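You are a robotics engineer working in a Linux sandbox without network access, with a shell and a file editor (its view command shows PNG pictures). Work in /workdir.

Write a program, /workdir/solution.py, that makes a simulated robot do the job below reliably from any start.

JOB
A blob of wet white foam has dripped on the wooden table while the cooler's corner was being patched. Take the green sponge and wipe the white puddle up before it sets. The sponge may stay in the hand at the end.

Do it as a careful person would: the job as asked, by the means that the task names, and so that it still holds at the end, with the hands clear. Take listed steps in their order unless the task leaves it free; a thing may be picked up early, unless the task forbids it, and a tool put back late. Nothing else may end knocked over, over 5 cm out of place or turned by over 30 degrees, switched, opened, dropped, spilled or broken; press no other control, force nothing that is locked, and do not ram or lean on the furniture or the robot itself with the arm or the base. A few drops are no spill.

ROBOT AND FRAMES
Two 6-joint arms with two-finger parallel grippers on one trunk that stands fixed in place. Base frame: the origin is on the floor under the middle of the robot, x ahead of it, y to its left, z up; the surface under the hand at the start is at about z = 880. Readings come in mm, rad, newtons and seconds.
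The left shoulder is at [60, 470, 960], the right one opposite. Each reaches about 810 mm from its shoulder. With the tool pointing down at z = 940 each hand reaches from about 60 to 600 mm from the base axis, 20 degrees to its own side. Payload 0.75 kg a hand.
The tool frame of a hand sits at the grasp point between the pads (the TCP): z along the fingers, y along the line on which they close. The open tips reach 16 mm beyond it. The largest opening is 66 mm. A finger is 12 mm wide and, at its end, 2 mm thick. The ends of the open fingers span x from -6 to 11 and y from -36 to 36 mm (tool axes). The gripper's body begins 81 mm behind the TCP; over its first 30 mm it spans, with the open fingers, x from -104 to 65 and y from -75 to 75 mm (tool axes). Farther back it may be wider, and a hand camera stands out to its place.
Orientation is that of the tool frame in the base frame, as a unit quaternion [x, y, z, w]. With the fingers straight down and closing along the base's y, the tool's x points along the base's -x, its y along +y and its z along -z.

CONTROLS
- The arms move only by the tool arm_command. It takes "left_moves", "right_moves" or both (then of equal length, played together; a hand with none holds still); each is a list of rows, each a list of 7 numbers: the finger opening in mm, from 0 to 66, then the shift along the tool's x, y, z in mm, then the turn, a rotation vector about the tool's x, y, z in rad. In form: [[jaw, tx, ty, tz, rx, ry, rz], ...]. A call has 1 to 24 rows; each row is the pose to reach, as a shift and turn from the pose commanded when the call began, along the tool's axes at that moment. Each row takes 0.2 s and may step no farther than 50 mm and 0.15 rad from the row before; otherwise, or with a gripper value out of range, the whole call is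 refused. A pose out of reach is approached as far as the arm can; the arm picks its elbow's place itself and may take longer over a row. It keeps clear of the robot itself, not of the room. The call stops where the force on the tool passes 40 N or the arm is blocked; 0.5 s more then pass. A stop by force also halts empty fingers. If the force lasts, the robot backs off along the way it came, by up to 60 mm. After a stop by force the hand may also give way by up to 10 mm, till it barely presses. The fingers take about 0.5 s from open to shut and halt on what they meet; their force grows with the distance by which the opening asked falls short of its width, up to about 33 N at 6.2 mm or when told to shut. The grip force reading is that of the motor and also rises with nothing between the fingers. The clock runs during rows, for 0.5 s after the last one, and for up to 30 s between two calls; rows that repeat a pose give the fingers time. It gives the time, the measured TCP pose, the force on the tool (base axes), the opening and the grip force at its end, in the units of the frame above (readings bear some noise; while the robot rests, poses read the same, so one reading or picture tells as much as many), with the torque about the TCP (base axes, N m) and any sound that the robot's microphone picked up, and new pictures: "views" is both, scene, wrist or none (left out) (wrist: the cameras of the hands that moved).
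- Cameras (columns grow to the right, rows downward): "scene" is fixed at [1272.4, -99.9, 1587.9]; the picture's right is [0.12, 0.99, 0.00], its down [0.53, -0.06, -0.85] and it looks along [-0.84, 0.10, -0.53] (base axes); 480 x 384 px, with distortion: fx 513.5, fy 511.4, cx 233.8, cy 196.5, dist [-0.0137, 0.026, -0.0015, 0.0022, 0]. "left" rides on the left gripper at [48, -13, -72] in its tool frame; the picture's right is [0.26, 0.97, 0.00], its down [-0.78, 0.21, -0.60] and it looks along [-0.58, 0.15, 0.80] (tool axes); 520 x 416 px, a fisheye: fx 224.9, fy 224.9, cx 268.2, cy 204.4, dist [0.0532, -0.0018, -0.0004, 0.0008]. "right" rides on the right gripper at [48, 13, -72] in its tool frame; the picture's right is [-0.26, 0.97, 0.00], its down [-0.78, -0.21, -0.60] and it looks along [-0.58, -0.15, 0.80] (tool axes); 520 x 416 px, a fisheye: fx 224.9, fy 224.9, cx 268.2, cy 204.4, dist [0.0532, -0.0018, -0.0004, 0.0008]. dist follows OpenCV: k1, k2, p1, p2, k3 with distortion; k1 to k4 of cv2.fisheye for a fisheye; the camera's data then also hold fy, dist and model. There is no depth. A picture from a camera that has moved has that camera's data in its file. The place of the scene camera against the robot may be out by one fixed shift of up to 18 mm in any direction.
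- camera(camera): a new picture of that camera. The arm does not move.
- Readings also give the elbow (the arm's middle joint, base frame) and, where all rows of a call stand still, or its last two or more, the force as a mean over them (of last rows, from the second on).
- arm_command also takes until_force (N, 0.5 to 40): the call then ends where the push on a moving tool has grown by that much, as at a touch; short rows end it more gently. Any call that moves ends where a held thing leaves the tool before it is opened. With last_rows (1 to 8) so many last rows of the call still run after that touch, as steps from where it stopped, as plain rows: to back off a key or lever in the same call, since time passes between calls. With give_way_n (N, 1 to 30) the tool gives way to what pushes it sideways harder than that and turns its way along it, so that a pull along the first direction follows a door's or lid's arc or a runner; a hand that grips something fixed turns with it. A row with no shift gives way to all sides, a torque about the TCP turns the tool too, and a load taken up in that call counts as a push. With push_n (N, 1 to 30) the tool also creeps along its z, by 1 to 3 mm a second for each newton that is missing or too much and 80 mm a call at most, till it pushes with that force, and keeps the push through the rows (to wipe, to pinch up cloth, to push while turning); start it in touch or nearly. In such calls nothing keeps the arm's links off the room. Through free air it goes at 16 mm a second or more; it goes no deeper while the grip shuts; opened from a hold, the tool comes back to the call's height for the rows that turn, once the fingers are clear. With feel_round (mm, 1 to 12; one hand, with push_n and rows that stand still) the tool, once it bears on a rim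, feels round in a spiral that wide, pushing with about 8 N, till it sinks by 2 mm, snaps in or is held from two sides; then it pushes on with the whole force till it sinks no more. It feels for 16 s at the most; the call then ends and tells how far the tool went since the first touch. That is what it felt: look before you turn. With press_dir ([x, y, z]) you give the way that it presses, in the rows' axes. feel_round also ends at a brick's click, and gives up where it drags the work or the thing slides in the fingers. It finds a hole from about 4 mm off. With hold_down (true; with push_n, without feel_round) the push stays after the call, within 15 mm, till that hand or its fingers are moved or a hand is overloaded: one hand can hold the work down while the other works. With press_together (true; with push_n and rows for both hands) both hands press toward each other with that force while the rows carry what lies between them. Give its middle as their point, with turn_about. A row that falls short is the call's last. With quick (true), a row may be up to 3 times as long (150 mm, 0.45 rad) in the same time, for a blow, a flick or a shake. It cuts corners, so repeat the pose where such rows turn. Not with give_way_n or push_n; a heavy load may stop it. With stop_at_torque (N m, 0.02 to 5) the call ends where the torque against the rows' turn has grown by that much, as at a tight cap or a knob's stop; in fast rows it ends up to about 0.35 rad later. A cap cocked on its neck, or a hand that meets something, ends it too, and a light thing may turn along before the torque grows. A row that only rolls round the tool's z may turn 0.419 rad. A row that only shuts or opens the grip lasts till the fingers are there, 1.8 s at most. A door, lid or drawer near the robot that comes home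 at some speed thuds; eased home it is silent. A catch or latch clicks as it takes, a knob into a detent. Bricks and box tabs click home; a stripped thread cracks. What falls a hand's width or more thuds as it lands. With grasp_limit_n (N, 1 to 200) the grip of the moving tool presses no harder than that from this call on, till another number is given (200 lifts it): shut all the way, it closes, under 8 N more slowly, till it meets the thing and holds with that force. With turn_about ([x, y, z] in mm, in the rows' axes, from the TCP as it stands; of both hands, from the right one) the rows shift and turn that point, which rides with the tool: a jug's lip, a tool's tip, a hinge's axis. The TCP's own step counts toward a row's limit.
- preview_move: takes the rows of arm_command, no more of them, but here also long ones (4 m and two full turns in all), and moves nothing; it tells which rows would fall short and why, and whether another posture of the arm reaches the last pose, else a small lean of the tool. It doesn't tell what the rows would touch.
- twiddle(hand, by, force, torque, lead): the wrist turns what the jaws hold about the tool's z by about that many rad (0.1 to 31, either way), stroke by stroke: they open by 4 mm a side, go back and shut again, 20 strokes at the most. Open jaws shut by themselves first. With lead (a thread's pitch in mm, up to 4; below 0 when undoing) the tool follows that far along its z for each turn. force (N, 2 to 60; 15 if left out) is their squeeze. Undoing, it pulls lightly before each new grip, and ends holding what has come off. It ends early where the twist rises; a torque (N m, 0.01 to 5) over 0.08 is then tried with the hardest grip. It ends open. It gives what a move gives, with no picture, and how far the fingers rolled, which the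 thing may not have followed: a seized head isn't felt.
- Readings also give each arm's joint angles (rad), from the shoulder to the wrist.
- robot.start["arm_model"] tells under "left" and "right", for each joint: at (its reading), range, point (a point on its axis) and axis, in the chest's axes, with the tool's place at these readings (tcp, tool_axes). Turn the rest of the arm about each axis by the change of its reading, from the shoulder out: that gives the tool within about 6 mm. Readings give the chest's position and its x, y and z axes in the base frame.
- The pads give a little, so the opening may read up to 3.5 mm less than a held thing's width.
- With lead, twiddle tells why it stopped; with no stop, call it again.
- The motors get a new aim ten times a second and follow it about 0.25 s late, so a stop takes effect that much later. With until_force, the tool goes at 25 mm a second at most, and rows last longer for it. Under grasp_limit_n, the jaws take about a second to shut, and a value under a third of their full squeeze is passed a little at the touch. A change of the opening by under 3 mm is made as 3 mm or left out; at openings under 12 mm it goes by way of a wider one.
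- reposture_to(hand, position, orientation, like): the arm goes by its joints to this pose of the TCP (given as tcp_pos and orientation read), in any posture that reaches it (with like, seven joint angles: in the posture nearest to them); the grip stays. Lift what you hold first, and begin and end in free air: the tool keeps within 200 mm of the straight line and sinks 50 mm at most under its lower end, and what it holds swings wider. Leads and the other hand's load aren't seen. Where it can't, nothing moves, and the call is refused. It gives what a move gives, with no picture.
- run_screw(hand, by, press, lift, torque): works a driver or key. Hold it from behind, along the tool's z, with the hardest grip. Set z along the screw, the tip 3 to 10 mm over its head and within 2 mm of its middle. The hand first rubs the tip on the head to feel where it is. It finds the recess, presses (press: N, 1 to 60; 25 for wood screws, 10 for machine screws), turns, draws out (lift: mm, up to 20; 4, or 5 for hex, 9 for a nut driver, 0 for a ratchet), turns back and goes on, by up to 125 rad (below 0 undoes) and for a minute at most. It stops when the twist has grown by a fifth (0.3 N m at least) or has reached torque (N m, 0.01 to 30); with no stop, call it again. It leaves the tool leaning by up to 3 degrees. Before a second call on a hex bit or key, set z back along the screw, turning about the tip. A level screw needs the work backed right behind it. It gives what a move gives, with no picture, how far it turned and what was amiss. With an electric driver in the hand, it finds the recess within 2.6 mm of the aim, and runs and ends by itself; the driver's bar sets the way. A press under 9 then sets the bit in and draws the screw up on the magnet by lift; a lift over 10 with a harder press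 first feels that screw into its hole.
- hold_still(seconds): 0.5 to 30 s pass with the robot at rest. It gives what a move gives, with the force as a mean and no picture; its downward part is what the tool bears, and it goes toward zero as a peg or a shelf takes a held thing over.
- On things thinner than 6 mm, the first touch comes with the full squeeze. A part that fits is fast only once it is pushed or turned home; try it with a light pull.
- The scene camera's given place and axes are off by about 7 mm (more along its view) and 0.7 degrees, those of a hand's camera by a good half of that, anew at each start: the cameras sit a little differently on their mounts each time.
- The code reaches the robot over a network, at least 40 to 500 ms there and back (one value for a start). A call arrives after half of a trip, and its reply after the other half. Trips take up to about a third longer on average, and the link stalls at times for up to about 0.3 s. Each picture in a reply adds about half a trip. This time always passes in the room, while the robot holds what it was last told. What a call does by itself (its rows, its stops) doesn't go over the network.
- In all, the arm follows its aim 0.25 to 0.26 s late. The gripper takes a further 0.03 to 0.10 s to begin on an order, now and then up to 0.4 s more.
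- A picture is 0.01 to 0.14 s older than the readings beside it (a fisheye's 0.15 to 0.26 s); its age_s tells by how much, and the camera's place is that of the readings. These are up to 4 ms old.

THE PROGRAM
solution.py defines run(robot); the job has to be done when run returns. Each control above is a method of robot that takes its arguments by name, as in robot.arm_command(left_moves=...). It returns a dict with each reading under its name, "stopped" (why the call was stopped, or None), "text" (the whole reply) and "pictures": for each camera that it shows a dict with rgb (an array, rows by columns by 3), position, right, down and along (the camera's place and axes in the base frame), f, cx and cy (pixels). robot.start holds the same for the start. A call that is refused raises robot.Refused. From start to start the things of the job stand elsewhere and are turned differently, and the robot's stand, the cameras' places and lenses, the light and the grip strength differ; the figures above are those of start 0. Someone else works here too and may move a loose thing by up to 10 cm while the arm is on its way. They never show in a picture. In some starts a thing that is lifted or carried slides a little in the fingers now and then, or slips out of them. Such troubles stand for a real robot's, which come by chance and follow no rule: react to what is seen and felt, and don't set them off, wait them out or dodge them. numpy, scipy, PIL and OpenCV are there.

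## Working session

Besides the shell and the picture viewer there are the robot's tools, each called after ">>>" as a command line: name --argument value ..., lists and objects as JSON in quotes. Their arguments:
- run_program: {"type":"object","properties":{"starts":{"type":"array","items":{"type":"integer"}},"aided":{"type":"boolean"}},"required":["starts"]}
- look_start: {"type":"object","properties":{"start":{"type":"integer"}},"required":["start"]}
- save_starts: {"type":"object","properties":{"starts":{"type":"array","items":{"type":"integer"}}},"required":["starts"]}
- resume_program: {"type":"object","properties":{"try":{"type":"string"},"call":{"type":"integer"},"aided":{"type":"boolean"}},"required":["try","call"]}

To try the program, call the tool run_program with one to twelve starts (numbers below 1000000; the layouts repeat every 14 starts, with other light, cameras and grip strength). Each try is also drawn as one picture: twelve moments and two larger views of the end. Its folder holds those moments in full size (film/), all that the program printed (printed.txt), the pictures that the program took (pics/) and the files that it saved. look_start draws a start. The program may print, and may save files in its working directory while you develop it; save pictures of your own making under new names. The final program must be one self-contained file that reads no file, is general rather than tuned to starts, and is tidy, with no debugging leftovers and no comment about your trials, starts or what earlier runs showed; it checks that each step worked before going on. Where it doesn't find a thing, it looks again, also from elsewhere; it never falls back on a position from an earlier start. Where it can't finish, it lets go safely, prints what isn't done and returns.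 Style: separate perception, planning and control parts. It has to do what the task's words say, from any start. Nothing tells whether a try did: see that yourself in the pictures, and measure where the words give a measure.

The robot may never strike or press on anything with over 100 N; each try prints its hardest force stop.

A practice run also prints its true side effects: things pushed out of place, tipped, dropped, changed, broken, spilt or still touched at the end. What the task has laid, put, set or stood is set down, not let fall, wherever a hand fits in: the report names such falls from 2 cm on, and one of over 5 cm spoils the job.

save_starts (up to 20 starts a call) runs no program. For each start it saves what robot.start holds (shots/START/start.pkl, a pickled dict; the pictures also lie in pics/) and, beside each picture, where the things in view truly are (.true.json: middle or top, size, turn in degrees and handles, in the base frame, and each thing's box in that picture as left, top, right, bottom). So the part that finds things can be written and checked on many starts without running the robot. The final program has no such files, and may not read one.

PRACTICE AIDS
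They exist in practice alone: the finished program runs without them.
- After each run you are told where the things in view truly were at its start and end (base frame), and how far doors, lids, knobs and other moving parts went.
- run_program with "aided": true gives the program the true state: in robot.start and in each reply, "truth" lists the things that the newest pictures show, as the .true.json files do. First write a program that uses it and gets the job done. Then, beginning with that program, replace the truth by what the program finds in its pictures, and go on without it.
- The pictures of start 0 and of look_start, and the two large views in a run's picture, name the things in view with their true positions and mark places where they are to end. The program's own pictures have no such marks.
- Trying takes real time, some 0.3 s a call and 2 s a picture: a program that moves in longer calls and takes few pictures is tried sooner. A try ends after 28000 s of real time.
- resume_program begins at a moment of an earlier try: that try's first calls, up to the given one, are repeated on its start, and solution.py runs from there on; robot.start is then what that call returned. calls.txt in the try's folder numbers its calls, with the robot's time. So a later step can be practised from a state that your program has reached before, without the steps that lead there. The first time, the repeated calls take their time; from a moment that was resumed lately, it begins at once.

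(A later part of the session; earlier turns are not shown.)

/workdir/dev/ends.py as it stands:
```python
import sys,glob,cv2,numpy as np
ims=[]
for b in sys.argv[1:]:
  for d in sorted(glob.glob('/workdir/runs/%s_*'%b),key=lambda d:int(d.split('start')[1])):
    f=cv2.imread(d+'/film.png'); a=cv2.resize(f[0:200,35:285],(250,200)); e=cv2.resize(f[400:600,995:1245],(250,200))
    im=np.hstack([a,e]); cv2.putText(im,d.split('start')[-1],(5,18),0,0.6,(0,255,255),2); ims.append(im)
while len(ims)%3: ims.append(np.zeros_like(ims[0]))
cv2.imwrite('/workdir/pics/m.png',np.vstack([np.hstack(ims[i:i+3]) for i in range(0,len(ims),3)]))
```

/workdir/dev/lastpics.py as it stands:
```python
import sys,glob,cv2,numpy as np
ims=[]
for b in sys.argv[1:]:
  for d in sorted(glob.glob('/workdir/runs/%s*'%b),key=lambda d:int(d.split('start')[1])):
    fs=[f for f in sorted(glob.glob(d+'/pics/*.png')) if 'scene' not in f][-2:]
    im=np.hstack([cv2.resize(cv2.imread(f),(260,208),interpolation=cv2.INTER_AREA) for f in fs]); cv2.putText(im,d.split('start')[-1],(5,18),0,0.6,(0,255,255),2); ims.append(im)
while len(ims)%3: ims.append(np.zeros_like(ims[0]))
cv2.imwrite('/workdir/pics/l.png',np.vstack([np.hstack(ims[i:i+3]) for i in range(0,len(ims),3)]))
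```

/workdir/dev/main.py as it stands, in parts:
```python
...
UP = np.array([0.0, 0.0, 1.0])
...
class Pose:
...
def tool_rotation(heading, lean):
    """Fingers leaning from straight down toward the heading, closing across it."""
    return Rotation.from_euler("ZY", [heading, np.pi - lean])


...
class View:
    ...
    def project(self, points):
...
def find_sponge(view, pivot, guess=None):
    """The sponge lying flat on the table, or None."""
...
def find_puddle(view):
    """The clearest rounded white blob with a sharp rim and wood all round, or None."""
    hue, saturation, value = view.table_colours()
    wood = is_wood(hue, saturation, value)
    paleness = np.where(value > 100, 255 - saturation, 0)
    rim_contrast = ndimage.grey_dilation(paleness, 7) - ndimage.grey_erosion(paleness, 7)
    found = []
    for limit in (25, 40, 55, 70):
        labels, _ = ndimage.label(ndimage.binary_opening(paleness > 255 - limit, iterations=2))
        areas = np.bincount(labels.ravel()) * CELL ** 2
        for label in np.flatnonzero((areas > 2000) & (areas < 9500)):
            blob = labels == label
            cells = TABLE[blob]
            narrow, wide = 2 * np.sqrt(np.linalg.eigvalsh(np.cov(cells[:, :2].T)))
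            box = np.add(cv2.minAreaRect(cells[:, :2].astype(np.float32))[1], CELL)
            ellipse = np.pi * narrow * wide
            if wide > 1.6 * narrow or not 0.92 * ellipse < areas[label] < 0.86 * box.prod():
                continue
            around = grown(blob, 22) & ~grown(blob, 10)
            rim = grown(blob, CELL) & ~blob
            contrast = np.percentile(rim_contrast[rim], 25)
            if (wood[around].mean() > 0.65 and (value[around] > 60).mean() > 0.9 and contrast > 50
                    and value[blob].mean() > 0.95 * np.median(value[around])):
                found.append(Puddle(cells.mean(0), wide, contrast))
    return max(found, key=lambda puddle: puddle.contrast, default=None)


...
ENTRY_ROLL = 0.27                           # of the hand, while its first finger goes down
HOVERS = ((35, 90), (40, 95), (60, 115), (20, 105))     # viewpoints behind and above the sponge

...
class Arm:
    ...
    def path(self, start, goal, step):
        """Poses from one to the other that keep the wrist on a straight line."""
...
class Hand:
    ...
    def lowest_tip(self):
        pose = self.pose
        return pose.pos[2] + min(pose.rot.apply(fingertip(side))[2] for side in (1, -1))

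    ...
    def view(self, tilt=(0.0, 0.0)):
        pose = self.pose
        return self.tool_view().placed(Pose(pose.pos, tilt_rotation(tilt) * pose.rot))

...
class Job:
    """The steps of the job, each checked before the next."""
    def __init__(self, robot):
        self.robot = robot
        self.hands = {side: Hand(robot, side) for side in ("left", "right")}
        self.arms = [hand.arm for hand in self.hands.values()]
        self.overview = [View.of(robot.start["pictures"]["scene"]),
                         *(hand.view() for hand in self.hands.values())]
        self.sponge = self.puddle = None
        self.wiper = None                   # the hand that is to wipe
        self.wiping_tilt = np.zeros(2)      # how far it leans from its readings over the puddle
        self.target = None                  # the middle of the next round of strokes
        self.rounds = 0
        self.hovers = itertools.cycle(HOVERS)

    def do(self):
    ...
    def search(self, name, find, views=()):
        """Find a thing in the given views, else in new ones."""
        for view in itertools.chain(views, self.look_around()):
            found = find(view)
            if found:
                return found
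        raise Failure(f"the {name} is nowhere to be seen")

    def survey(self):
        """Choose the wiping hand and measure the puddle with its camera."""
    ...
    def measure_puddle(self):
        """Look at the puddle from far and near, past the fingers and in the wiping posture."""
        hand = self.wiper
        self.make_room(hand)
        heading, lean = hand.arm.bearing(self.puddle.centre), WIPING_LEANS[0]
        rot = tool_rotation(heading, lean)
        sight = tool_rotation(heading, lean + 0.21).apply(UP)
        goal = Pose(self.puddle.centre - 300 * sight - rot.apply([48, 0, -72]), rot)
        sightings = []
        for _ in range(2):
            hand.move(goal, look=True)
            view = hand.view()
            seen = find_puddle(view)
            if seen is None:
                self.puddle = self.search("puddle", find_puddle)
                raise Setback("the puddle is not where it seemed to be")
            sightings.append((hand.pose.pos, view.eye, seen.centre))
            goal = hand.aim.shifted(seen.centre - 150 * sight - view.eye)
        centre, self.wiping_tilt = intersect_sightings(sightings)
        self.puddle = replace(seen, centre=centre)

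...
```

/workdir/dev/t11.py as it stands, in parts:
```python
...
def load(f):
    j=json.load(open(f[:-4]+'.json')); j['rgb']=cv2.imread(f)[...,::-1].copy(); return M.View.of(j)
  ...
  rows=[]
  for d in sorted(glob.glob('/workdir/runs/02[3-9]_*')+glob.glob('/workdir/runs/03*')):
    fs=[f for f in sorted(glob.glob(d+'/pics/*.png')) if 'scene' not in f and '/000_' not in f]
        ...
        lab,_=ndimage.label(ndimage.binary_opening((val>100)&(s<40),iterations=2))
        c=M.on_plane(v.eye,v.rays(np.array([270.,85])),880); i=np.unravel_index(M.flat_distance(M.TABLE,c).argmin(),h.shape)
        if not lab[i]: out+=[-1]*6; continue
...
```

>>> run_program --starts '[24936,19,73,44,49,1405]' --aided true

```text
start 24936: the program ran to its end; ended at 7 s after 3 calls; force stops 0; side effects: sponge was laid on the spill, not wiped over it; picture: runs/036_start24936/film.png
truly, at the start (base frame, mm): sponge middle [441.0, -196.0, 896.0]; sanding block middle [650.0, -200.0, 895.0], turned -80.0 degrees
truly, at the end (base frame, mm): sponge middle [441.0, -196.0, 896.0]; crumb of old foam middle [675.0, 40.0, 883.0], turned 30.0 degrees; hanging loop middle [734.0, 187.0, 883.0]; bench brush middle [758.0, 35.0, 903.0], turned -86.0 degrees; sanding block middle [650.0, -200.0, 895.0], turned -80.0 degrees; plastic spreader middle [864.0, -138.0, 884.0], turned 28.0 degrees; cotton rag middle [661.0, -450.0, 881.0], its own corners [[590.0, -350.0, 881.0], [577.0, -537.0, 882.0], [727.0, -542.0, 888.0], [737.0, -360.0, 883.0]], 95% lying open; marker pen middle [963.0, 19.0, 889.0], turned -138.0 degrees
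truly, parts that move: cooler latch turns from 0 (shut) to 90 (open) degrees: -0 at the start, -0 to -0 on the way, -0 at the end; drain end carrying handle turns from 0 (shut) to 168 (open) degrees: -0 at the start, -0 to -0 on the way, -0 at the end
left [550.6  47.6 880. ] 45.2 [-0.1  3. ]
calls 3 t 7.2

start 19: the program ran to its end; ended at 8 s after 3 calls; force stops 0; side effects: sponge was laid on the spill, not wiped over it; picture: runs/036_start19/film.png
truly, at the start (base frame, mm): sponge middle [546.0, -133.0, 896.0]
truly, at the end (base frame, mm): sponge middle [546.0, -133.0, 896.0]; crumb of old foam middle [675.0, 40.0, 883.0], turned 30.0 degrees; hanging loop middle [734.0, 187.0, 883.0]; bench brush middle [758.0, 35.0, 903.0], turned -86.0 degrees; sanding block middle [650.0, -200.0, 895.0], turned -80.0 degrees; plastic spreader middle [864.0, -138.0, 884.0], turned 28.0 degrees; cotton rag middle [661.0, -450.0, 881.0], its own corners [[590.0, -350.0, 881.0], [577.0, -537.0, 882.0], [727.0, -542.0, 888.0], [737.0, -360.0, 883.0]], 95% lying open; marker pen middle [963.0, 19.0, 889.0], turned -138.0 degrees
truly, parts that move: cooler latch turns from 0 (shut) to 90 (open) degrees: -0 at the start, -0 to -0 on the way, -0 at the end
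left [552.7  42.4 880. ] 48.9 [1.  1.5]
calls 3 t 7.4

start 73: the program ran to its end; ended at 8 s after 3 calls; force stops 0; side effects: sponge was laid on the spill, not wiped over it; picture: runs/036_start73/film.png
truly, at the start (base frame, mm): sponge middle [331.0, -98.0, 896.0]; sanding block middle [650.0, -250.0, 895.0], turned -80.0 degrees
truly, at the end (base frame, mm): sponge middle [331.0, -98.0, 896.0]; hanging loop middle [734.0, 137.0, 883.0]; bench brush middle [758.0, -15.0, 903.0], turned -86.0 degrees; sanding block middle [650.0, -250.0, 895.0], turned -80.0 degrees; plastic spreader middle [864.0, -188.0, 884.0], turned 28.0 degrees; marker pen middle [963.0, -31.0, 889.0], turned -138.0 degrees; cotton rag middle [661.0, -500.0, 881.0], its own corners [[590.0, -400.0, 881.0], [577.0, -587.0, 882.0], [727.0, -592.0, 888.0], [737.0, -410.0, 883.0]], 95% lying open
truly, parts that move: cooler latch turns from 0 (shut) to 90 (open) degrees: -0 at the start, -0 to -0 on the way, -0 at the end
left [549.3  -5.  880. ] 44.5 [-2.1  2.6]
calls 3 t 7.9

start 44: the program ran to its end; ended at 8 s after 3 calls; force stops 0; side effects: sponge was laid on the spill, not wiped over it; picture: runs/036_start44/film.png
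truly, at the start (base frame, mm): sponge middle [441.0, -196.0, 896.0]; sanding block middle [650.0, -200.0, 895.0], turned -80.0 degrees
truly, at the end (base frame, mm): sponge middle [441.0, -196.0, 896.0]; crumb of old foam middle [675.0, 40.0, 883.0], turned 30.0 degrees; hanging loop middle [734.0, 187.0, 883.0]; bench brush middle [758.0, 35.0, 903.0], turned -86.0 degrees; sanding block middle [650.0, -200.0, 895.0], turned -80.0 degrees; plastic spreader middle [864.0, -138.0, 884.0], turned 28.0 degrees; cotton rag middle [661.0, -450.0, 881.0], its own corners [[590.0, -350.0, 881.0], [577.0, -537.0, 882.0], [727.0, -542.0, 888.0], [737.0, -360.0, 883.0]], 95% lying open; marker pen middle [963.0, 19.0, 889.0], turned -138.0 degrees
truly, parts that move: cooler latch turns from 0 (shut) to 90 (open) degrees: -0 at the start, -0 to -0 on the way, -0 at the end; drain end carrying handle turns from 0 (shut) to 168 (open) degrees: -0 at the start, -0 to -0 on the way, -0 at the end
left [549.5  46.9 880. ] 44.4 [-0.8  2.9]
calls 3 t 7.9

start 49: the program ran to its end; ended at 11 s after 5 calls; force stops 0; side effects: sponge was laid on the spill, not wiped over it; picture: runs/036_start49/film.png
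truly, at the start (base frame, mm): sponge middle [300.0, -11.0, 896.0]; sanding block middle [600.0, -150.0, 895.0], turned -80.0 degrees
truly, at the end (base frame, mm): sponge middle [300.0, -11.0, 896.0]; crumb of old foam middle [625.0, 90.0, 883.0], turned 30.0 degrees; hanging loop middle [684.0, 237.0, 883.0]; bench brush middle [708.0, 85.0, 903.0], turned -86.0 degrees; sanding block middle [600.0, -150.0, 895.0], turned -80.0 degrees; cotton rag middle [611.0, -400.0, 881.0], its own corners [[540.0, -300.0, 881.0], [527.0, -487.0, 882.0], [677.0, -492.0, 888.0], [687.0, -310.0, 883.0]], 95% lying open; plastic spreader middle [814.0, -88.0, 884.0], turned 28.0 degrees; marker pen middle [913.0, 69.0, 889.0], turned -138.0 degrees
truly, parts that move: cooler latch turns from 0 (shut) to 90 (open) degrees: -0 at the start, -0 to -0 on the way, -0 at the end; drain end carrying handle turns from 0 (shut) to 168 (open) degrees: -0 at the start, -0 to -0 on the way, -0 at the end
left [501.1  91.4 880. ] 48.1 [-0.8  3. ]
calls 4 t 10.7

start 1405: the program ran to its end; ended at 8 s after 3 calls; force stops 0; side effects: sponge was laid on the spill, not wiped over it; picture: runs/036_start1405/film.png
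truly, at the start (base frame, mm): sponge middle [546.0, -133.0, 896.0]; sanding block middle [650.0, -200.0, 895.0], turned -80.0 degrees; crumb of old foam middle [675.0, 40.0, 883.0], turned 30.0 degrees
truly, at the end (base frame, mm): sponge middle [546.0, -133.0, 896.0]; crumb of old foam middle [675.0, 40.0, 883.0], turned 30.0 degrees; bench brush middle [758.0, 35.0, 903.0], turned -86.0 degrees; hanging loop middle [734.0, 187.0, 883.0]; sanding block middle [650.0, -200.0, 895.0], turned -80.0 degrees; plastic spreader middle [864.0, -138.0, 884.0], turned 28.0 degrees; cotton rag middle [661.0, -450.0, 881.0], its own corners [[590.0, -350.0, 881.0], [577.0, -537.0, 882.0], [727.0, -542.0, 888.0], [737.0, -360.0, 883.0]], 95% lying open; marker pen middle [963.0, 19.0, 889.0], turned -138.0 degrees
truly, parts that move: cooler latch turns from 0 (shut) to 90 (open) degrees: -0 at the start, -0 to -0 on the way, -0 at the end
left [552.5  44.2 880. ] 48.8 [1.5 1.8]
calls 3 t 7.6
```

```bash
cd /workdir; cp dev/main.py solution.py; sed -e "s#glob.glob('/workdir/runs/02\[3-9\]_\*')+glob.glob('/workdir/runs/03\*')#glob.glob('/workdir/runs/'+sys.argv[1])#; s/\[270.,85\]/[270.,100]/" dev/t11.py > dev/t12.py; python dev/t12.py '036*' | tail -6
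```

```text
036_start1405 [  1.     1.    80.27 131.09 269.91 153.     0.92   0.92  22.46 141.96 263.67 153.  ]
036_start73 [  1.     1.    75.56 124.23 249.85 161.     0.95   0.95  30.28 135.69 243.5  157.  ]
036_start49 [  1.     1.    68.93 121.71 269.09 162.     0.95   0.95  33.   146.31 250.42 165.25]
036_start24936 [  1.     1.    67.74 120.77 268.89 168.     0.96   0.96  29.74 138.03 252.94 172.  ]
036_start19 [  1.     1.    71.13 125.54 270.12 164.     0.97   0.97  30.88 141.65 258.94 166.  ]
036_start44 [  1.     1.    67.6  120.22 269.18 170.     0.97   0.97  32.94 138.89 254.12 177.75]
```

>>> run_program --starts '[560964,401967,130872,47041,3782,50445,148222,979193,189426,640297,735960,231961]'

```text
start 560964: the program ran to its end; ended at 78 s after 34 calls; force stops 0; side effects: none; picture: runs/037_start560964/film.png
truly, at the start (base frame, mm): sponge middle [387.0, -265.0, 896.0]; sanding block middle [650.0, -250.0, 895.0], turned -80.0 degrees
truly, at the end (base frame, mm): sponge middle [458.0, 94.0, 945.0]; crumb of old foam middle [675.0, -10.0, 883.0], turned 30.0 degrees; hanging loop middle [734.0, 137.0, 883.0]; cooler latch middle [704.0, 312.0, 944.0], turned to -0.0 degrees (shut 0.0, open 90.0); bench brush middle [758.0, -15.0, 903.0], turned -86.0 degrees; sanding block middle [650.0, -250.0, 895.0], turned -80.0 degrees
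truly, parts that move: cooler latch turns from 0 (shut) to 90 (open) degrees: -0 at the start, -0 to -0 on the way, -0 at the end; drain end carrying handle turns from 0 (shut) to 168 (open) degrees: -0 at the start, -0 to -0 on the way, -0 at the end
The puddle is wiped up; the sponge is still in the hand.

start 401967: the program ran to its end; ended at 107 s after 59 calls; force stops 0; side effects: none; picture: runs/037_start401967/film.png
truly, at the start (base frame, mm): sponge middle [355.0, -84.0, 896.0]; sanding block middle [650.0, -250.0, 895.0], turned -80.0 degrees
truly, at the end (base frame, mm): sponge middle [451.0, 97.0, 952.0]; crumb of old foam middle [675.0, -10.0, 883.0], turned 30.0 degrees; hanging loop middle [734.0, 137.0, 883.0]; cooler latch middle [704.0, 312.0, 944.0], turned to -0.0 degrees (shut 0.0, open 90.0); bench brush middle [758.0, -15.0, 903.0], turned -86.0 degrees; sanding block middle [650.0, -250.0, 895.0], turned -80.0 degrees
truly, parts that move: cooler latch turns from 0 (shut) to 90 (open) degrees: -0 at the start, -0 to -0 on the way, -0 at the end; drain end carrying handle turns from 0 (shut) to 168 (open) degrees: -0 at the start, -0 to -0 on the way, -0 at the end
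The puddle is wiped up; the sponge is still in the hand.

start 130872: the program ran to its end; ended at 124 s after 59 calls; force stops 0; side effects: none; picture: runs/037_start130872/film.png
truly, at the start (base frame, mm): sponge middle [389.0, -62.0, 896.0]; sanding block middle [700.0, -150.0, 895.0], turned -80.0 degrees
truly, at the end (base frame, mm): sponge middle [523.0, 0.0, 959.0]; crumb of old foam middle [725.0, 90.0, 883.0], turned 30.0 degrees; sanding block middle [700.0, -150.0, 895.0], turned -80.0 degrees; bench brush middle [808.0, 85.0, 903.0], turned -86.0 degrees; hanging loop middle [784.0, 237.0, 883.0]; plastic spreader middle [914.0, -88.0, 884.0], turned 28.0 degrees; clear zip bag middle [878.0, -245.0, 882.0]
truly, parts that move: cooler latch turns from 0 (shut) to 90 (open) degrees: -0 at the start, -0 to -0 on the way, -0 at the end; cooler lid turns from 0 (shut) to 100 (open) degrees: -0 at the start, -0 to -0 on the way, -0 at the end
The puddle is wiped up; the sponge is still in the hand.

start 47041: the program ran to its end; ended at 112 s after 59 calls; force stops 0; side effects: none; picture: runs/037_start47041/film.png
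truly, at the start (base frame, mm): sponge middle [381.0, -150.0, 896.0]; sanding block middle [700.0, -200.0, 895.0], turned -80.0 degrees
truly, at the end (base frame, mm): sponge middle [515.0, -47.0, 961.0]; crumb of old foam middle [725.0, 40.0, 883.0], turned 30.0 degrees; sanding block middle [700.0, -200.0, 895.0], turned -80.0 degrees; bench brush middle [808.0, 35.0, 903.0], turned -86.0 degrees; hanging loop middle [784.0, 187.0, 883.0]
truly, parts that move: cooler latch turns from 0 (shut) to 90 (open) degrees: -0 at the start, -0 to -0 on the way, -0 at the end; drain end carrying handle turns from 0 (shut) to 168 (open) degrees: -0 at the start, -0 to -0 on the way, -0 at the end; cooler lid turns from 0 (shut) to 100 (open) degrees: -0 at the start, -0 to -0 on the way, -0 at the end
The puddle is wiped up; the sponge is still in the hand.

start 3782: the program ran to its end; ended at 153 s after 79 calls; force stops 0; side effects: none; picture: runs/037_start3782/film.png
truly, at the start (base frame, mm): sponge middle [441.0, -196.0, 896.0]; sanding block middle [650.0, -200.0, 895.0], turned -80.0 degrees
truly, at the end (base frame, mm): sponge middle [464.0, -38.0, 959.0]; sanding block middle [650.0, -200.0, 895.0], turned -80.0 degrees; bench brush middle [758.0, 35.0, 903.0], turned -86.0 degrees; hanging loop middle [734.0, 187.0, 883.0]; cotton rag middle [661.0, -450.0, 881.0], its own corners [[590.0, -350.0, 881.0], [577.0, -537.0, 882.0], [727.0, -542.0, 888.0], [737.0, -360.0, 883.0]], 95% lying open; plastic spreader middle [864.0, -138.0, 884.0], turned 28.0 degrees
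truly, parts that move: cooler latch turns from 0 (shut) to 90 (open) degrees: -0 at the start, -0 to -0 on the way, -0 at the end; drain end carrying handle turns from 0 (shut) to 168 (open) degrees: -0 at the start, -0 to -0 on the way, -0 at the end; cooler lid turns from 0 (shut) to 100 (open) degrees: -0 at the start, -0 to -0 on the way, -0 at the end
The puddle is wiped up; the sponge is still in the hand.

start 50445: the program ran to its end; ended at 116 s after 58 calls; force stops 0; side effects: none; picture: runs/037_start50445/film.png
truly, at the start (base frame, mm): sponge middle [331.0, -98.0, 896.0]; sanding block middle [650.0, -250.0, 895.0], turned -80.0 degrees
truly, at the end (base frame, mm): sponge middle [457.0, -88.0, 957.0]; crumb of old foam middle [675.0, -10.0, 883.0], turned 30.0 degrees; bench brush middle [758.0, -15.0, 903.0], turned -86.0 degrees; hanging loop middle [734.0, 137.0, 883.0]; cotton rag middle [661.0, -500.0, 881.0], its own corners [[590.0, -400.0, 881.0], [577.0, -587.0, 882.0], [727.0, -592.0, 888.0], [737.0, -410.0, 883.0]], 95% lying open
truly, parts that move: cooler latch turns from 0 (shut) to 90 (open) degrees: -0 at the start, -0 to -0 on the way, -0 at the end; drain end carrying handle turns from 0 (shut) to 168 (open) degrees: -0 at the start, -0 to -0 on the way, -0 at the end; cooler lid turns from 0 (shut) to 100 (open) degrees: -0 at the start, -0 to -0 on the way, -0 at the end
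The puddle is wiped up; the sponge is still in the hand.

start 148222: the program ran to its end; ended at 89 s after 37 calls; force stops 0; side effects: none; picture: runs/037_start148222/film.png
truly, at the start (base frame, mm): sponge middle [401.0, 6.0, 896.0]; crumb of old foam middle [675.0, 40.0, 883.0], turned 30.0 degrees; sanding block middle [650.0, -200.0, 895.0], turned -80.0 degrees
truly, at the end (base frame, mm): sponge middle [459.0, -49.0, 958.0]; crumb of old foam middle [675.0, 40.0, 883.0], turned 30.0 degrees; sanding block middle [650.0, -200.0, 895.0], turned -80.0 degrees; bench brush middle [758.0, 35.0, 903.0], turned -86.0 degrees; hanging loop middle [734.0, 187.0, 883.0]; cotton rag middle [661.0, -450.0, 881.0], its own corners [[590.0, -350.0, 881.0], [577.0, -537.0, 882.0], [727.0, -542.0, 888.0], [737.0, -360.0, 883.0]], 95% lying open; plastic spreader middle [864.0, -138.0, 884.0], turned 28.0 degrees
truly, parts that move: cooler latch turns from 0 (shut) to 90 (open) degrees: -0 at the start, -0 to -0 on the way, -0 at the end; drain end carrying handle turns from 0 (shut) to 168 (open) degrees: -0 at the start, -0 to -0 on the way, -0 at the end; cooler lid turns from 0 (shut) to 100 (open) degrees: -0 at the start, -0 to -0 on the way, -0 at the end
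The puddle is wiped up; the sponge is still in the hand.

start 979193: the program ran to its end; ended at 151 s after 73 calls; force stops 1, the hardest at 40 N; side effects: none; picture: runs/037_start979193/film.png
truly, at the start (base frame, mm): sponge middle [546.0, -133.0, 896.0]; sanding block middle [650.0, -200.0, 895.0], turned -80.0 degrees; crumb of old foam middle [675.0, 40.0, 883.0], turned 30.0 degrees
truly, at the end (base frame, mm): sponge middle [464.0, -43.0, 954.0]; crumb of old foam middle [675.0, 40.0, 883.0], turned 30.0 degrees; sanding block middle [650.0, -200.0, 895.0], turned -80.0 degrees; bench brush middle [758.0, 35.0, 903.0], turned -86.0 degrees; hanging loop middle [734.0, 187.0, 883.0]; cotton rag middle [661.0, -450.0, 881.0], its own corners [[590.0, -350.0, 881.0], [577.0, -537.0, 882.0], [727.0, -542.0, 888.0], [737.0, -360.0, 883.0]], 95% lying open
truly, parts that move: cooler latch turns from 0 (shut) to 90 (open) degrees: -0 at the start, -0 to -0 on the way, -0 at the end; cooler lid turns from 0 (shut) to 100 (open) degrees: -0 at the start, -0 to -0 on the way, -0 at the end
The puddle is wiped up; the sponge is still in the hand.

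start 189426: the program ran to its end; ended at 74 s after 35 calls; force stops 0; side effects: none; picture: runs/037_start189426/film.png
truly, at the start (base frame, mm): sponge middle [438.0, -246.0, 896.0]; sanding block middle [650.0, -250.0, 895.0], turned -80.0 degrees
truly, at the end (base frame, mm): sponge middle [458.0, 90.0, 951.0]; crumb of old foam middle [675.0, -10.0, 883.0], turned 30.0 degrees; hanging loop middle [734.0, 137.0, 883.0]; cooler latch middle [704.0, 312.0, 944.0], turned to -0.0 degrees (shut 0.0, open 90.0); bench brush middle [758.0, -15.0, 903.0], turned -86.0 degrees; sanding block middle [650.0, -250.0, 895.0], turned -80.0 degrees
truly, parts that move: cooler latch turns from 0 (shut) to 90 (open) degrees: -0 at the start, -0 to -0 on the way, -0 at the end; drain end carrying handle turns from 0 (shut) to 168 (open) degrees: -0 at the start, -0 to -0 on the way, -0 at the end
The puddle is wiped up; the sponge is still in the hand.

start 640297: the program ran to its end; ended at 83 s after 35 calls; force stops 0; side effects: none; picture: runs/037_start640297/film.png
truly, at the start (base frame, mm): sponge middle [300.0, -11.0, 896.0]; sanding block middle [600.0, -150.0, 895.0], turned -80.0 degrees; hanging loop middle [684.0, 237.0, 883.0]; cooler latch middle [655.0, 412.0, 944.0], turned to -0.0 degrees (shut 0.0, open 90.0)
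truly, at the end (base frame, mm): sponge middle [417.0, 4.0, 946.0]; crumb of old foam middle [625.0, 90.0, 883.0], turned 30.0 degrees; sanding block middle [600.0, -150.0, 895.0], turned -80.0 degrees; bench brush middle [708.0, 85.0, 903.0], turned -86.0 degrees; hanging loop middle [684.0, 237.0, 883.0]; cotton rag middle [611.0, -400.0, 881.0], its own corners [[540.0, -300.0, 881.0], [527.0, -487.0, 882.0], [677.0, -492.0, 888.0], [687.0, -310.0, 883.0]], 95% lying open; plastic spreader middle [814.0, -88.0, 884.0], turned 28.0 degrees
truly, parts that move: cooler latch turns from 0 (shut) to 90 (open) degrees: -0 at the start, -0 to -0 on the way, -0 at the end; drain end carrying handle turns from 0 (shut) to 168 (open) degrees: -0 at the start, -0 to -0 on the way, -0 at the end; cooler lid turns from 0 (shut) to 100 (open) degrees: -0 at the start, -0 to -0 on the way, -0 at the end
The puddle is wiped up; the sponge is still in the hand.

start 735960: the program ran to its end; ended at 91 s after 41 calls; force stops 0; side effects: none; picture: runs/037_start735960/film.png
truly, at the start (base frame, mm): sponge middle [369.0, -49.0, 896.0]; sanding block middle [650.0, -250.0, 895.0], turned -80.0 degrees
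truly, at the end (base frame, mm): sponge middle [452.0, 89.0, 965.0]; crumb of old foam middle [675.0, -10.0, 883.0], turned 30.0 degrees; cooler latch middle [704.0, 312.0, 944.0], turned to -0.0 degrees (shut 0.0, open 90.0); bench brush middle [758.0, -15.0, 903.0], turned -86.0 degrees; sanding block middle [650.0, -250.0, 895.0], turned -80.0 degrees
truly, parts that move: cooler latch turns from 0 (shut) to 90 (open) degrees: -0 at the start, -0 to -0 on the way, -0 at the end; drain end carrying handle turns from 0 (shut) to 168 (open) degrees: -0 at the start, -0 to -0 on the way, -0 at the end
The puddle is wiped up; the sponge is still in the hand.

start 231961: the program ran to its end; ended at 73 s after 34 calls; force stops 0; side effects: none; picture: runs/037_start231961/film.png
truly, at the start (base frame, mm): sponge middle [365.0, -42.0, 896.0]; sanding block middle [650.0, -200.0, 895.0], turned -80.0 degrees
truly, at the end (base frame, mm): sponge middle [460.0, -43.0, 958.0]; crumb of old foam middle [675.0, 40.0, 883.0], turned 30.0 degrees; bench brush middle [758.0, 35.0, 903.0], turned -86.0 degrees; hanging loop middle [734.0, 187.0, 883.0]; cotton rag middle [661.0, -450.0, 881.0], its own corners [[590.0, -350.0, 881.0], [577.0, -537.0, 882.0], [727.0, -542.0, 888.0], [737.0, -360.0, 883.0]], 95% lying open; plastic spreader middle [864.0, -138.0, 884.0], turned 28.0 degrees
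truly, parts that move: cooler latch turns from 0 (shut) to 90 (open) degrees: -0 at the start, -0 to -0 on the way, -0 at the end; drain end carrying handle turns from 0 (shut) to 168 (open) degrees: -0 at the start, -0 to -0 on the way, -0 at the end; cooler lid turns from 0 (shut) to 100 (open) degrees: -0 at the start, -0 to -0 on the way, -0 at the end
The puddle is wiped up; the sponge is still in the hand.
```

```bash
cd /workdir; python dev/ends.py 037; python dev/t12.py '03[67]*' | tail -17
```

```text
18
[[  1.     0.93  61.61 113.05 249.85 113.     0.92   0.92  22.46 134.41 241.91 127.  ]
 [  1.     0.94  63.65 115.11 251.07 113.34   0.93   0.93  23.75 134.85 242.45 128.36]
 [  1.     0.98  67.7  119.88 253.49 118.55   0.94   0.94  28.7  137.14 248.34 133.1 ]
 [  1.     1.    76.46 125.29 268.91 155.5    0.98   0.98  41.91 141.8  259.31 158.25]
 [  1.     1.    92.17 133.99 275.89 168.3    1.     1.    62.45 150.89 275.95 172.3 ]
 [  1.     1.    94.87 143.15 297.39 170.     1.     1.    65.84 153.21 282.78 177.75]]
036_start1405 [  1.     1.    80.27 131.09 269.91 153.     0.92   0.92  22.46 141.96 263.67 153.  ]
037_start979193 [  1.     1.    77.37 129.42 268.92 162.     0.94   0.94  26.26 141.18 263.9  160.  ]
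036_start73 [  1.     1.    75.56 124.23 249.85 161.     0.95   0.95  30.28 135.69 243.5  157.  ]
036_start49 [  1.     1.    68.93 121.71 269.09 162.     0.95   0.95  33.   146.31 250.42 165.25]
036_start24936 [  1.     1.    67.74 120.77 268.89 168.     0.96   0.96  29.74 138.03 252.94 172.  ]
036_start19 [  1.     1.    71.13 125.54 270.12 164.     0.97   0.97  30.88 141.65 258.94 166.  ]
037_start560964 [  1.     0.99  61.61 113.05 297.39 114.     0.97   0.97  51.8  148.81 273.94 131.  ]
036_start44 [  1.     1.    67.6  120.22 269.18 170.     0.97   0.97  32.94 138.89 254.12 177.75]
037_start3782 [  1.     1.    94.63 143.15 268.12 147.     0.98   0.97  31.54 134.41 260.58 145.  ]
037_start148222 [  1.     1.    70.71 119.09 265.56 169.     0.99   0.99  61.07 153.21 254.39 173.  ]
```

View /workdir/pics/m.png

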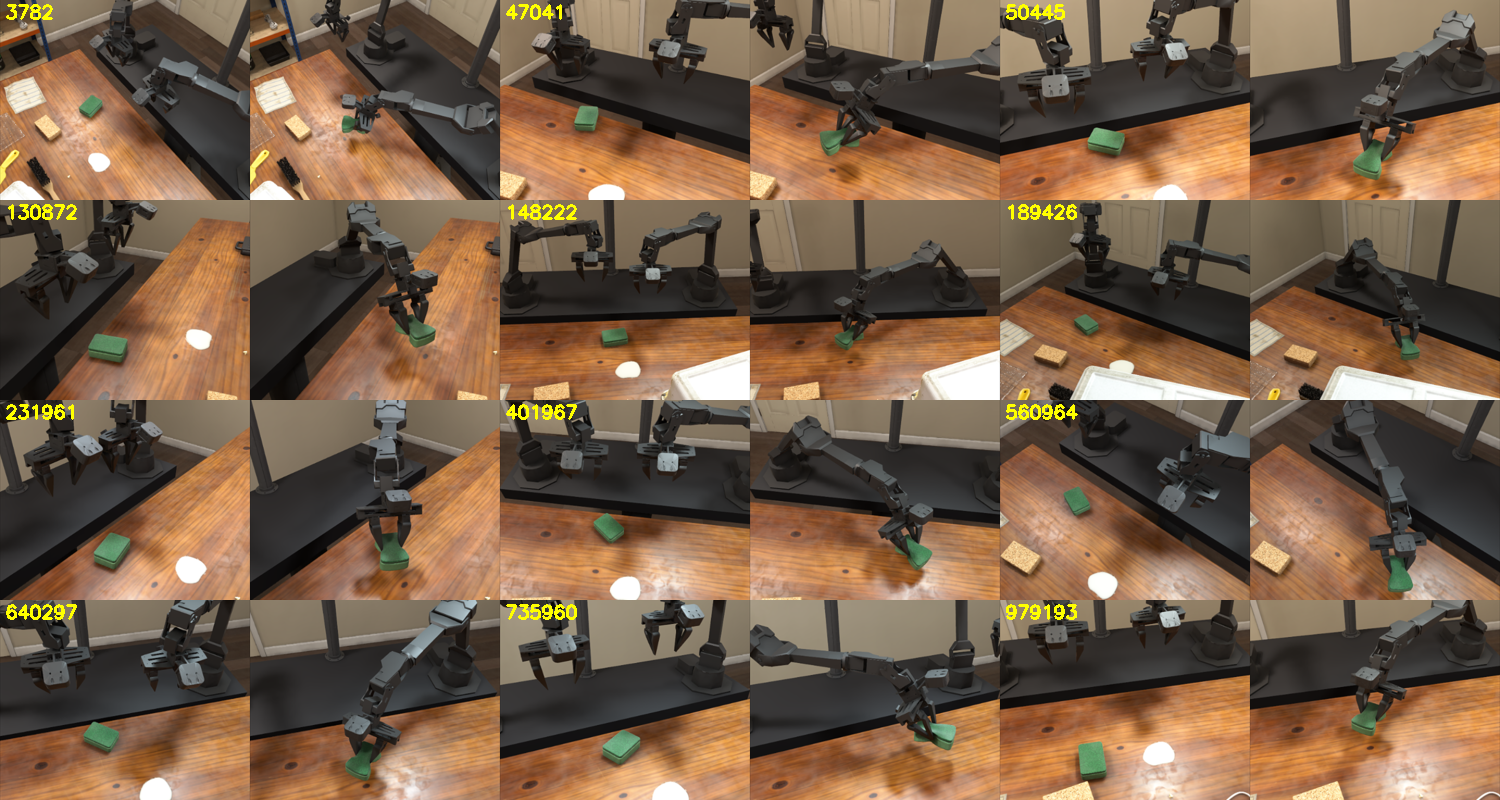

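```bash
cd /workdir; cp dev/main.py dev/main_v9.py; python - <<'EOF'
p='dev/main.py'; s=open(p).read()
def rep(a,b):
    global s
    assert s.count(a)==1,(s.count(a),a); s=s.replace(a,b)
rep('''HOVERS = ((35, 90)''','''SURVEYS = ((300, 158), (330, 200), (270, 175))          # far and near ranges from eye to puddle
HOVERS = ((35, 90)''')
rep('''        self.hovers = itertools.cycle(HOVERS)
''','''        self.surveys, self.hovers = itertools.cycle(SURVEYS), itertools.cycle(HOVERS)
''')
rep('''        sight = tool_rotation(heading, lean + 0.21).apply(UP)
        goal = Pose(self.puddle.centre - 300 * sight - rot.apply([48, 0, -72]), rot)
''','''        sight = tool_rotation(heading, lean + 0.22).apply(UP)
        far, near = next(self.surveys)
        goal = Pose(self.puddle.centre - far * sight - rot.apply([48, 0, -72]), rot)
''')
rep('''seen.centre - 150 * sight''','''seen.centre - near * sight''')
rep('''(value[around] > 60).mean() > 0.9 and''','''(value[around] > 60).mean() > 0.85 and''')
open(p,'w').write(s)
EOF
awk 'length>104' dev/main.py
cat > dev/t13.py <<'EOF'
import sys,glob,os,numpy as np
sys.path.insert(0,'/workdir/dev'); import main as M, main_v9 as O
from t11 import load
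from multiprocessing import Pool
P={0:(603,104),1:(601,51),2:(551,46),3:(549,-4),4:(550,50),5:(553,43),6:(550,1),7:(502,92),8:(550,-2),9:(550,52),10:(507,7),11:(552,53),12:(554,3),13:(550,-1)}
def one(f):
    s=int(f.split('/')[3].split('start')[-1]); v=load(f); r=[]
    for m in (O,M):
        p=m.find_puddle(v); r.append(-1 if p is None else np.linalg.norm(p.centre[:2]-P[s%14]))
    return f,r
fs=glob.glob('/workdir/shots/*/pics/*.png')+[f for f in glob.glob('/workdir/runs/03[1-7]*/pics/*.png') if int(os.path.basename(f)[:3])<12]
with Pool(4) as p: R=p.map(one,fs)
a=np.array([r for f,r in R]); print(len(a),'found',(a>=0).sum(0),'far',(a>60).sum(0))
for f,r in R:
    if max(r)>60 or (r[0]<0)!=(r[1]<0): print(f[9:],np.round(r))
EOF
python dev/t13.py; python dev/lastpics.py 037
```

```text
629 found [279 294] far [6 6]
shots/6/pics/000_right.png [-1. 25.]
shots/22/pics/000_left.png [-1. 12.]
shots/18/pics/000_right.png [-1. 56.]
runs/034_start460954/pics/009_left.png [-1. 12.]
runs/037_start148222/pics/000_right.png [-1. 44.]
runs/037_start148222/pics/007_left.png [-1. 18.]
runs/034_start789447/pics/010_right.png [-1. 22.]
runs/037_start979193/pics/006_right.png [-1. 18.]
runs/034_start24936/pics/003_left.png [-1.  6.]
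runs/033_start14/pics/009_right.png [-1. 47.]
runs/037_start130872/pics/000_left.png [-1. 25.]
runs/037_start130872/pics/007_right.png [-1. 38.]
runs/031_start70007/pics/003_left.png [-1.  7.]
runs/035_start789447/pics/010_right.png [-1. 22.]
runs/037_start560964/pics/005_right.png [64. 64.]
runs/034_start792319/pics/011_right.png [-1. 11.]
runs/031_start420012/pics/005_right.png [81. 81.]
runs/031_start420012/pics/011_right.png [85. 85.]
runs/031_start420012/pics/009_right.png [63. 63.]
runs/031_start420012/pics/007_right.png [65. 65.]
runs/031_start420012/pics/008_right.png [63. 63.]
```

View /workdir/runs/037_start640297/film.png

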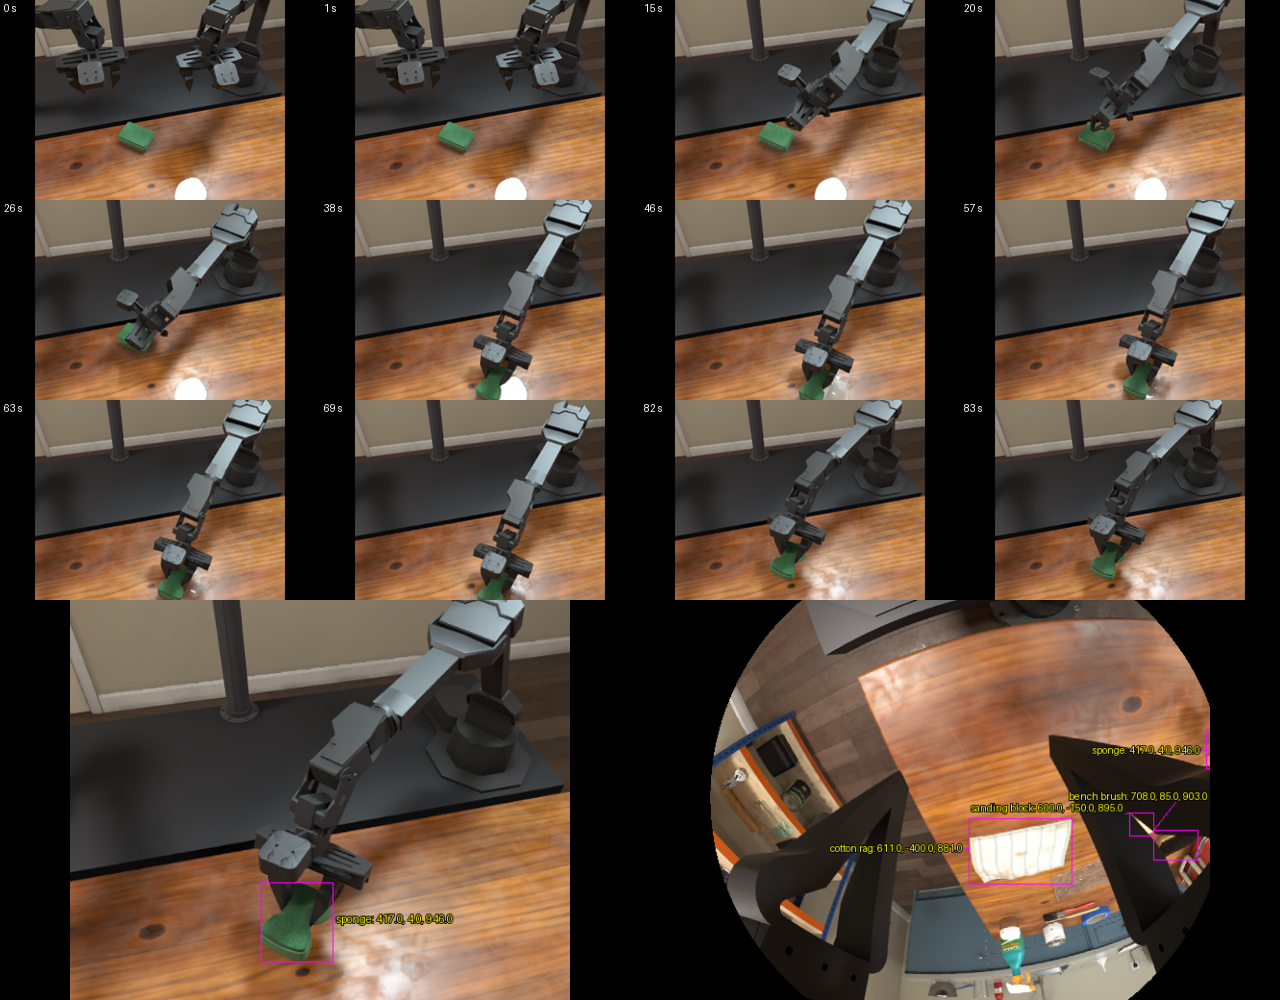

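```bash
cd /workdir; cat > dev/topend.py <<'EOF'
import sys,glob,os,cv2,numpy as np
sys.path.insert(0,'/workdir/dev'); import main as M
from t11 import load
P={0:(603,104),1:(601,51),2:(551,46),3:(549,-4),4:(550,50),5:(553,43),6:(550,1),7:(502,92),8:(550,-2),9:(550,52),10:(507,7),11:(552,53),12:(554,3),13:(550,-1)}
ims=[]
for b in sys.argv[1:]:
  for d in sorted(glob.glob('/workdir/runs/%s*'%b),key=lambda d:int(d.split('start')[1])):
    s=int(d.split('start')[1]); c=P[s%14]
    fs=[f for f in sorted(glob.glob(d+'/pics/*.png')) if 'scene' not in f and '/000_' not in f]
    near=next(f for f in fs if load(f).eye[2]<1025)
    g=np.stack(np.meshgrid(c[0]-np.arange(-85,85.),c[1]-np.arange(-85,85.),[880.],indexing='ij'),-1)[:,:,0]
    t=[]
    for f in [near]+fs[-2:]:
        v=load(f); t.append(cv2.remap(v.rgb[...,::-1].copy(),v.project(g).astype(np.float32),None,cv2.INTER_LINEAR))
    im=np.hstack(t+[np.zeros((170,8,3),np.uint8)]); cv2.putText(im,str(s),(5,18),0,0.6,(255,0,0),2); ims.append(im)
while len(ims)%3: ims.append(np.zeros_like(ims[0]))
cv2.imwrite('/workdir/pics/l.png',np.vstack([np.hstack(ims[i:i+3]) for i in range(0,len(ims),3)]))
EOF
python dev/topend.py 037; cp dev/main.py solution.py
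```

```text
(no output)
```

View /workdir/pics/l.png

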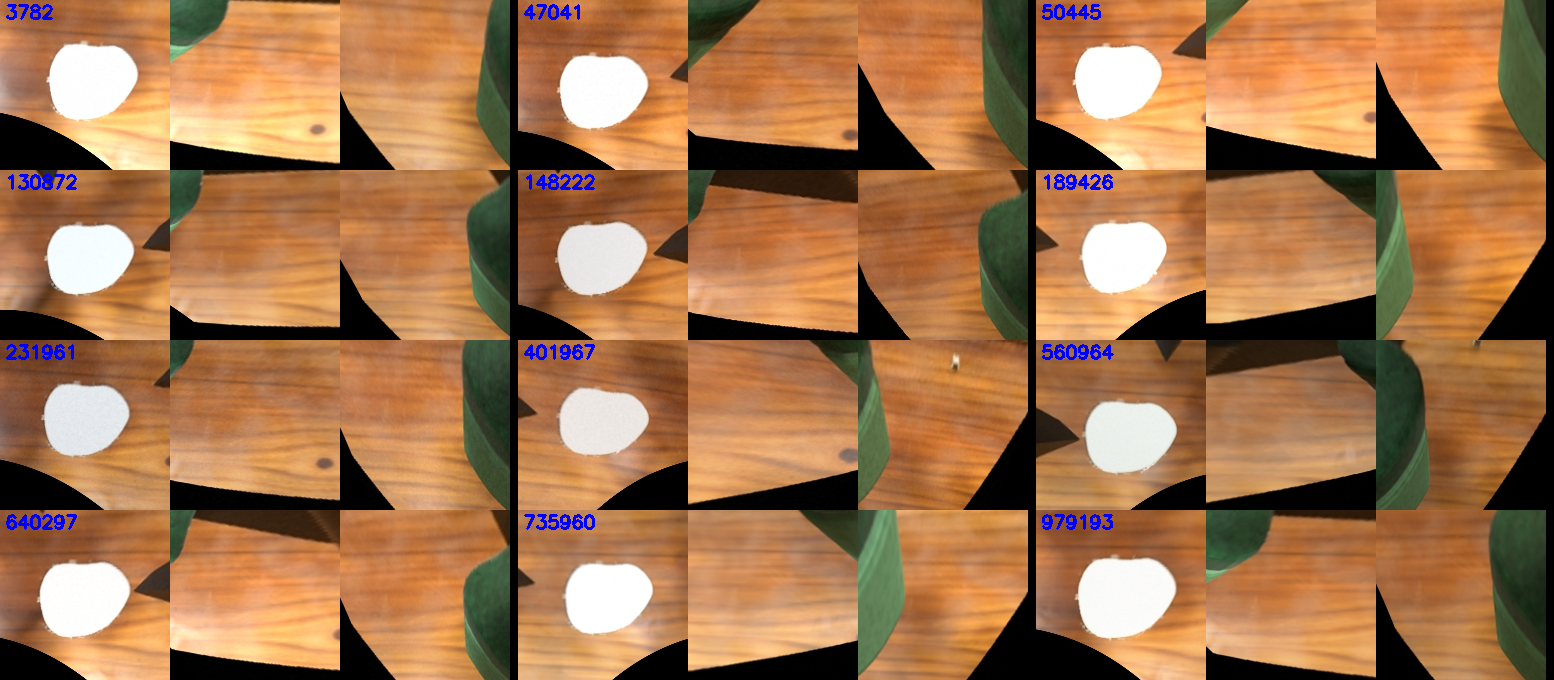

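```bash
cd /workdir; cat > dev/x5.py <<'EOF'


def _run(robot):
    job=Job(robot)
    job.sponge=job.search("sponge", lambda view: find_sponge(view, view.eye), job.overview)
    job.puddle=job.search("puddle", find_puddle, job.overview)
    job.survey()
    for k in range(3):
        if k: job.measure_puddle()
        print(job.wiper.side,job.puddle.centre,job.puddle.radius.round(1),np.degrees(job.wiping_tilt),job.wiper.lowest_tip.round())
EOF
cat dev/main.py dev/hook.py dev/x5.py > solution.py
```

```text
(no output)
```

>>> run_program --starts '[1405,14,560964]' --aided true

```text
start 1405: the program ran to its end; ended at 16 s after 7 calls; force stops 0; side effects: sponge was laid on the spill, not wiped over it; picture: runs/038_start1405/film.png
truly, at the start (base frame, mm): sponge middle [546.0, -133.0, 896.0]; sanding block middle [650.0, -200.0, 895.0], turned -80.0 degrees; crumb of old foam middle [675.0, 40.0, 883.0], turned 30.0 degrees
truly, at the end (base frame, mm): sponge middle [546.0, -133.0, 896.0]; crumb of old foam middle [675.0, 40.0, 883.0], turned 30.0 degrees; hanging loop middle [734.0, 187.0, 883.0]; bench brush middle [758.0, 35.0, 903.0], turned -86.0 degrees; sanding block middle [650.0, -200.0, 895.0], turned -80.0 degrees; plastic spreader middle [864.0, -138.0, 884.0], turned 28.0 degrees; cotton rag middle [661.0, -450.0, 881.0], its own corners [[590.0, -350.0, 881.0], [577.0, -537.0, 882.0], [727.0, -542.0, 888.0], [737.0, -360.0, 883.0]], 95% lying open; marker pen middle [963.0, 19.0, 889.0], turned -138.0 degrees
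truly, parts that move: cooler latch turns from 0 (shut) to 90 (open) degrees: -0 at the start, -0 to -0 on the way, -0 at the end
left [552.5  44.8 880. ] 48.0 [1.8 1.8] 943.0
left [555.6  42.  880. ] 48.3 [0.7 0.7] 984.0
left [555.3  41.4 880. ] 48.6 [0.4 0.6] 967.0
calls 7 t 15.8

start 14: the program ran to its end; ended at 15 s after 7 calls; force stops 0; side effects: sponge was laid on the spill, not wiped over it; picture: runs/038_start14/film.png
truly, at the start (base frame, mm): sponge middle [389.0, -62.0, 896.0]; crumb of old foam middle [725.0, 90.0, 883.0], turned 30.0 degrees
truly, at the end (base frame, mm): sponge middle [389.0, -62.0, 896.0]; crumb of old foam middle [725.0, 90.0, 883.0], turned 30.0 degrees; hanging loop middle [784.0, 237.0, 883.0]; bench brush middle [808.0, 85.0, 903.0], turned -86.0 degrees; sanding block middle [700.0, -150.0, 895.0], turned -80.0 degrees; cooler latch middle [755.0, 412.0, 944.0], turned to -0.0 degrees (shut 0.0, open 90.0); plastic spreader middle [914.0, -88.0, 884.0], turned 28.0 degrees
truly, parts that move: cooler latch turns from 0 (shut) to 90 (open) degrees: -0 at the start, -0 to -0 on the way, -0 at the end
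left [602.3 103.3 880. ] 46.4 [ 1.6 -2. ] 945.0
left [603.5 102.4 880. ] 46.1 [ 1.1 -2.2] 980.0
left [604.7 101.  880. ] 46.8 [ 0.6 -2.3] 964.0
calls 7 t 14.6

start 560964: the program ran to its end; ended at 16 s after 7 calls; force stops 0; side effects: sponge was laid on the spill, not wiped over it; picture: runs/038_start560964/film.png
truly, at the start (base frame, mm): sponge middle [387.0, -265.0, 896.0]; sanding block middle [650.0, -250.0, 895.0], turned -80.0 degrees
truly, at the end (base frame, mm): sponge middle [387.0, -265.0, 896.0]; crumb of old foam middle [675.0, -10.0, 883.0], turned 30.0 degrees; bench brush middle [758.0, -15.0, 903.0], turned -86.0 degrees; sanding block middle [650.0, -250.0, 895.0], turned -80.0 degrees; hanging loop middle [734.0, 137.0, 883.0]; plastic spreader middle [864.0, -188.0, 884.0], turned 28.0 degrees; cooler latch middle [704.0, 312.0, 944.0], turned to -0.0 degrees (shut 0.0, open 90.0)
truly, parts that move: cooler latch turns from 0 (shut) to 90 (open) degrees: -0 at the start, -0 to -0 on the way, -0 at the end; drain end carrying handle turns from 0 (shut) to 168 (open) degrees: -0 at the start, -0 to -0 on the way, -0 at the end
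right [553.4  -0.1 880. ] 48.1 [-2.7 -1.7] 937.0
right [556.2   4.3 880. ] 48.6 [-1.3 -2.3] 983.0
right [555.8   4.9 880. ] 48.9 [-0.8 -1.8] 964.0
calls 7 t 15.8
```

```bash
cd /workdir; cp dev/main.py solution.py; cp dev/main.py dev/main_v10.py; python -m pyflakes solution.py 2>&1 | head; grep -nE "open\(|pickle|truth|imwrite|TODO" solution.py
```

```text
python3.13: No module named pyflakes
```

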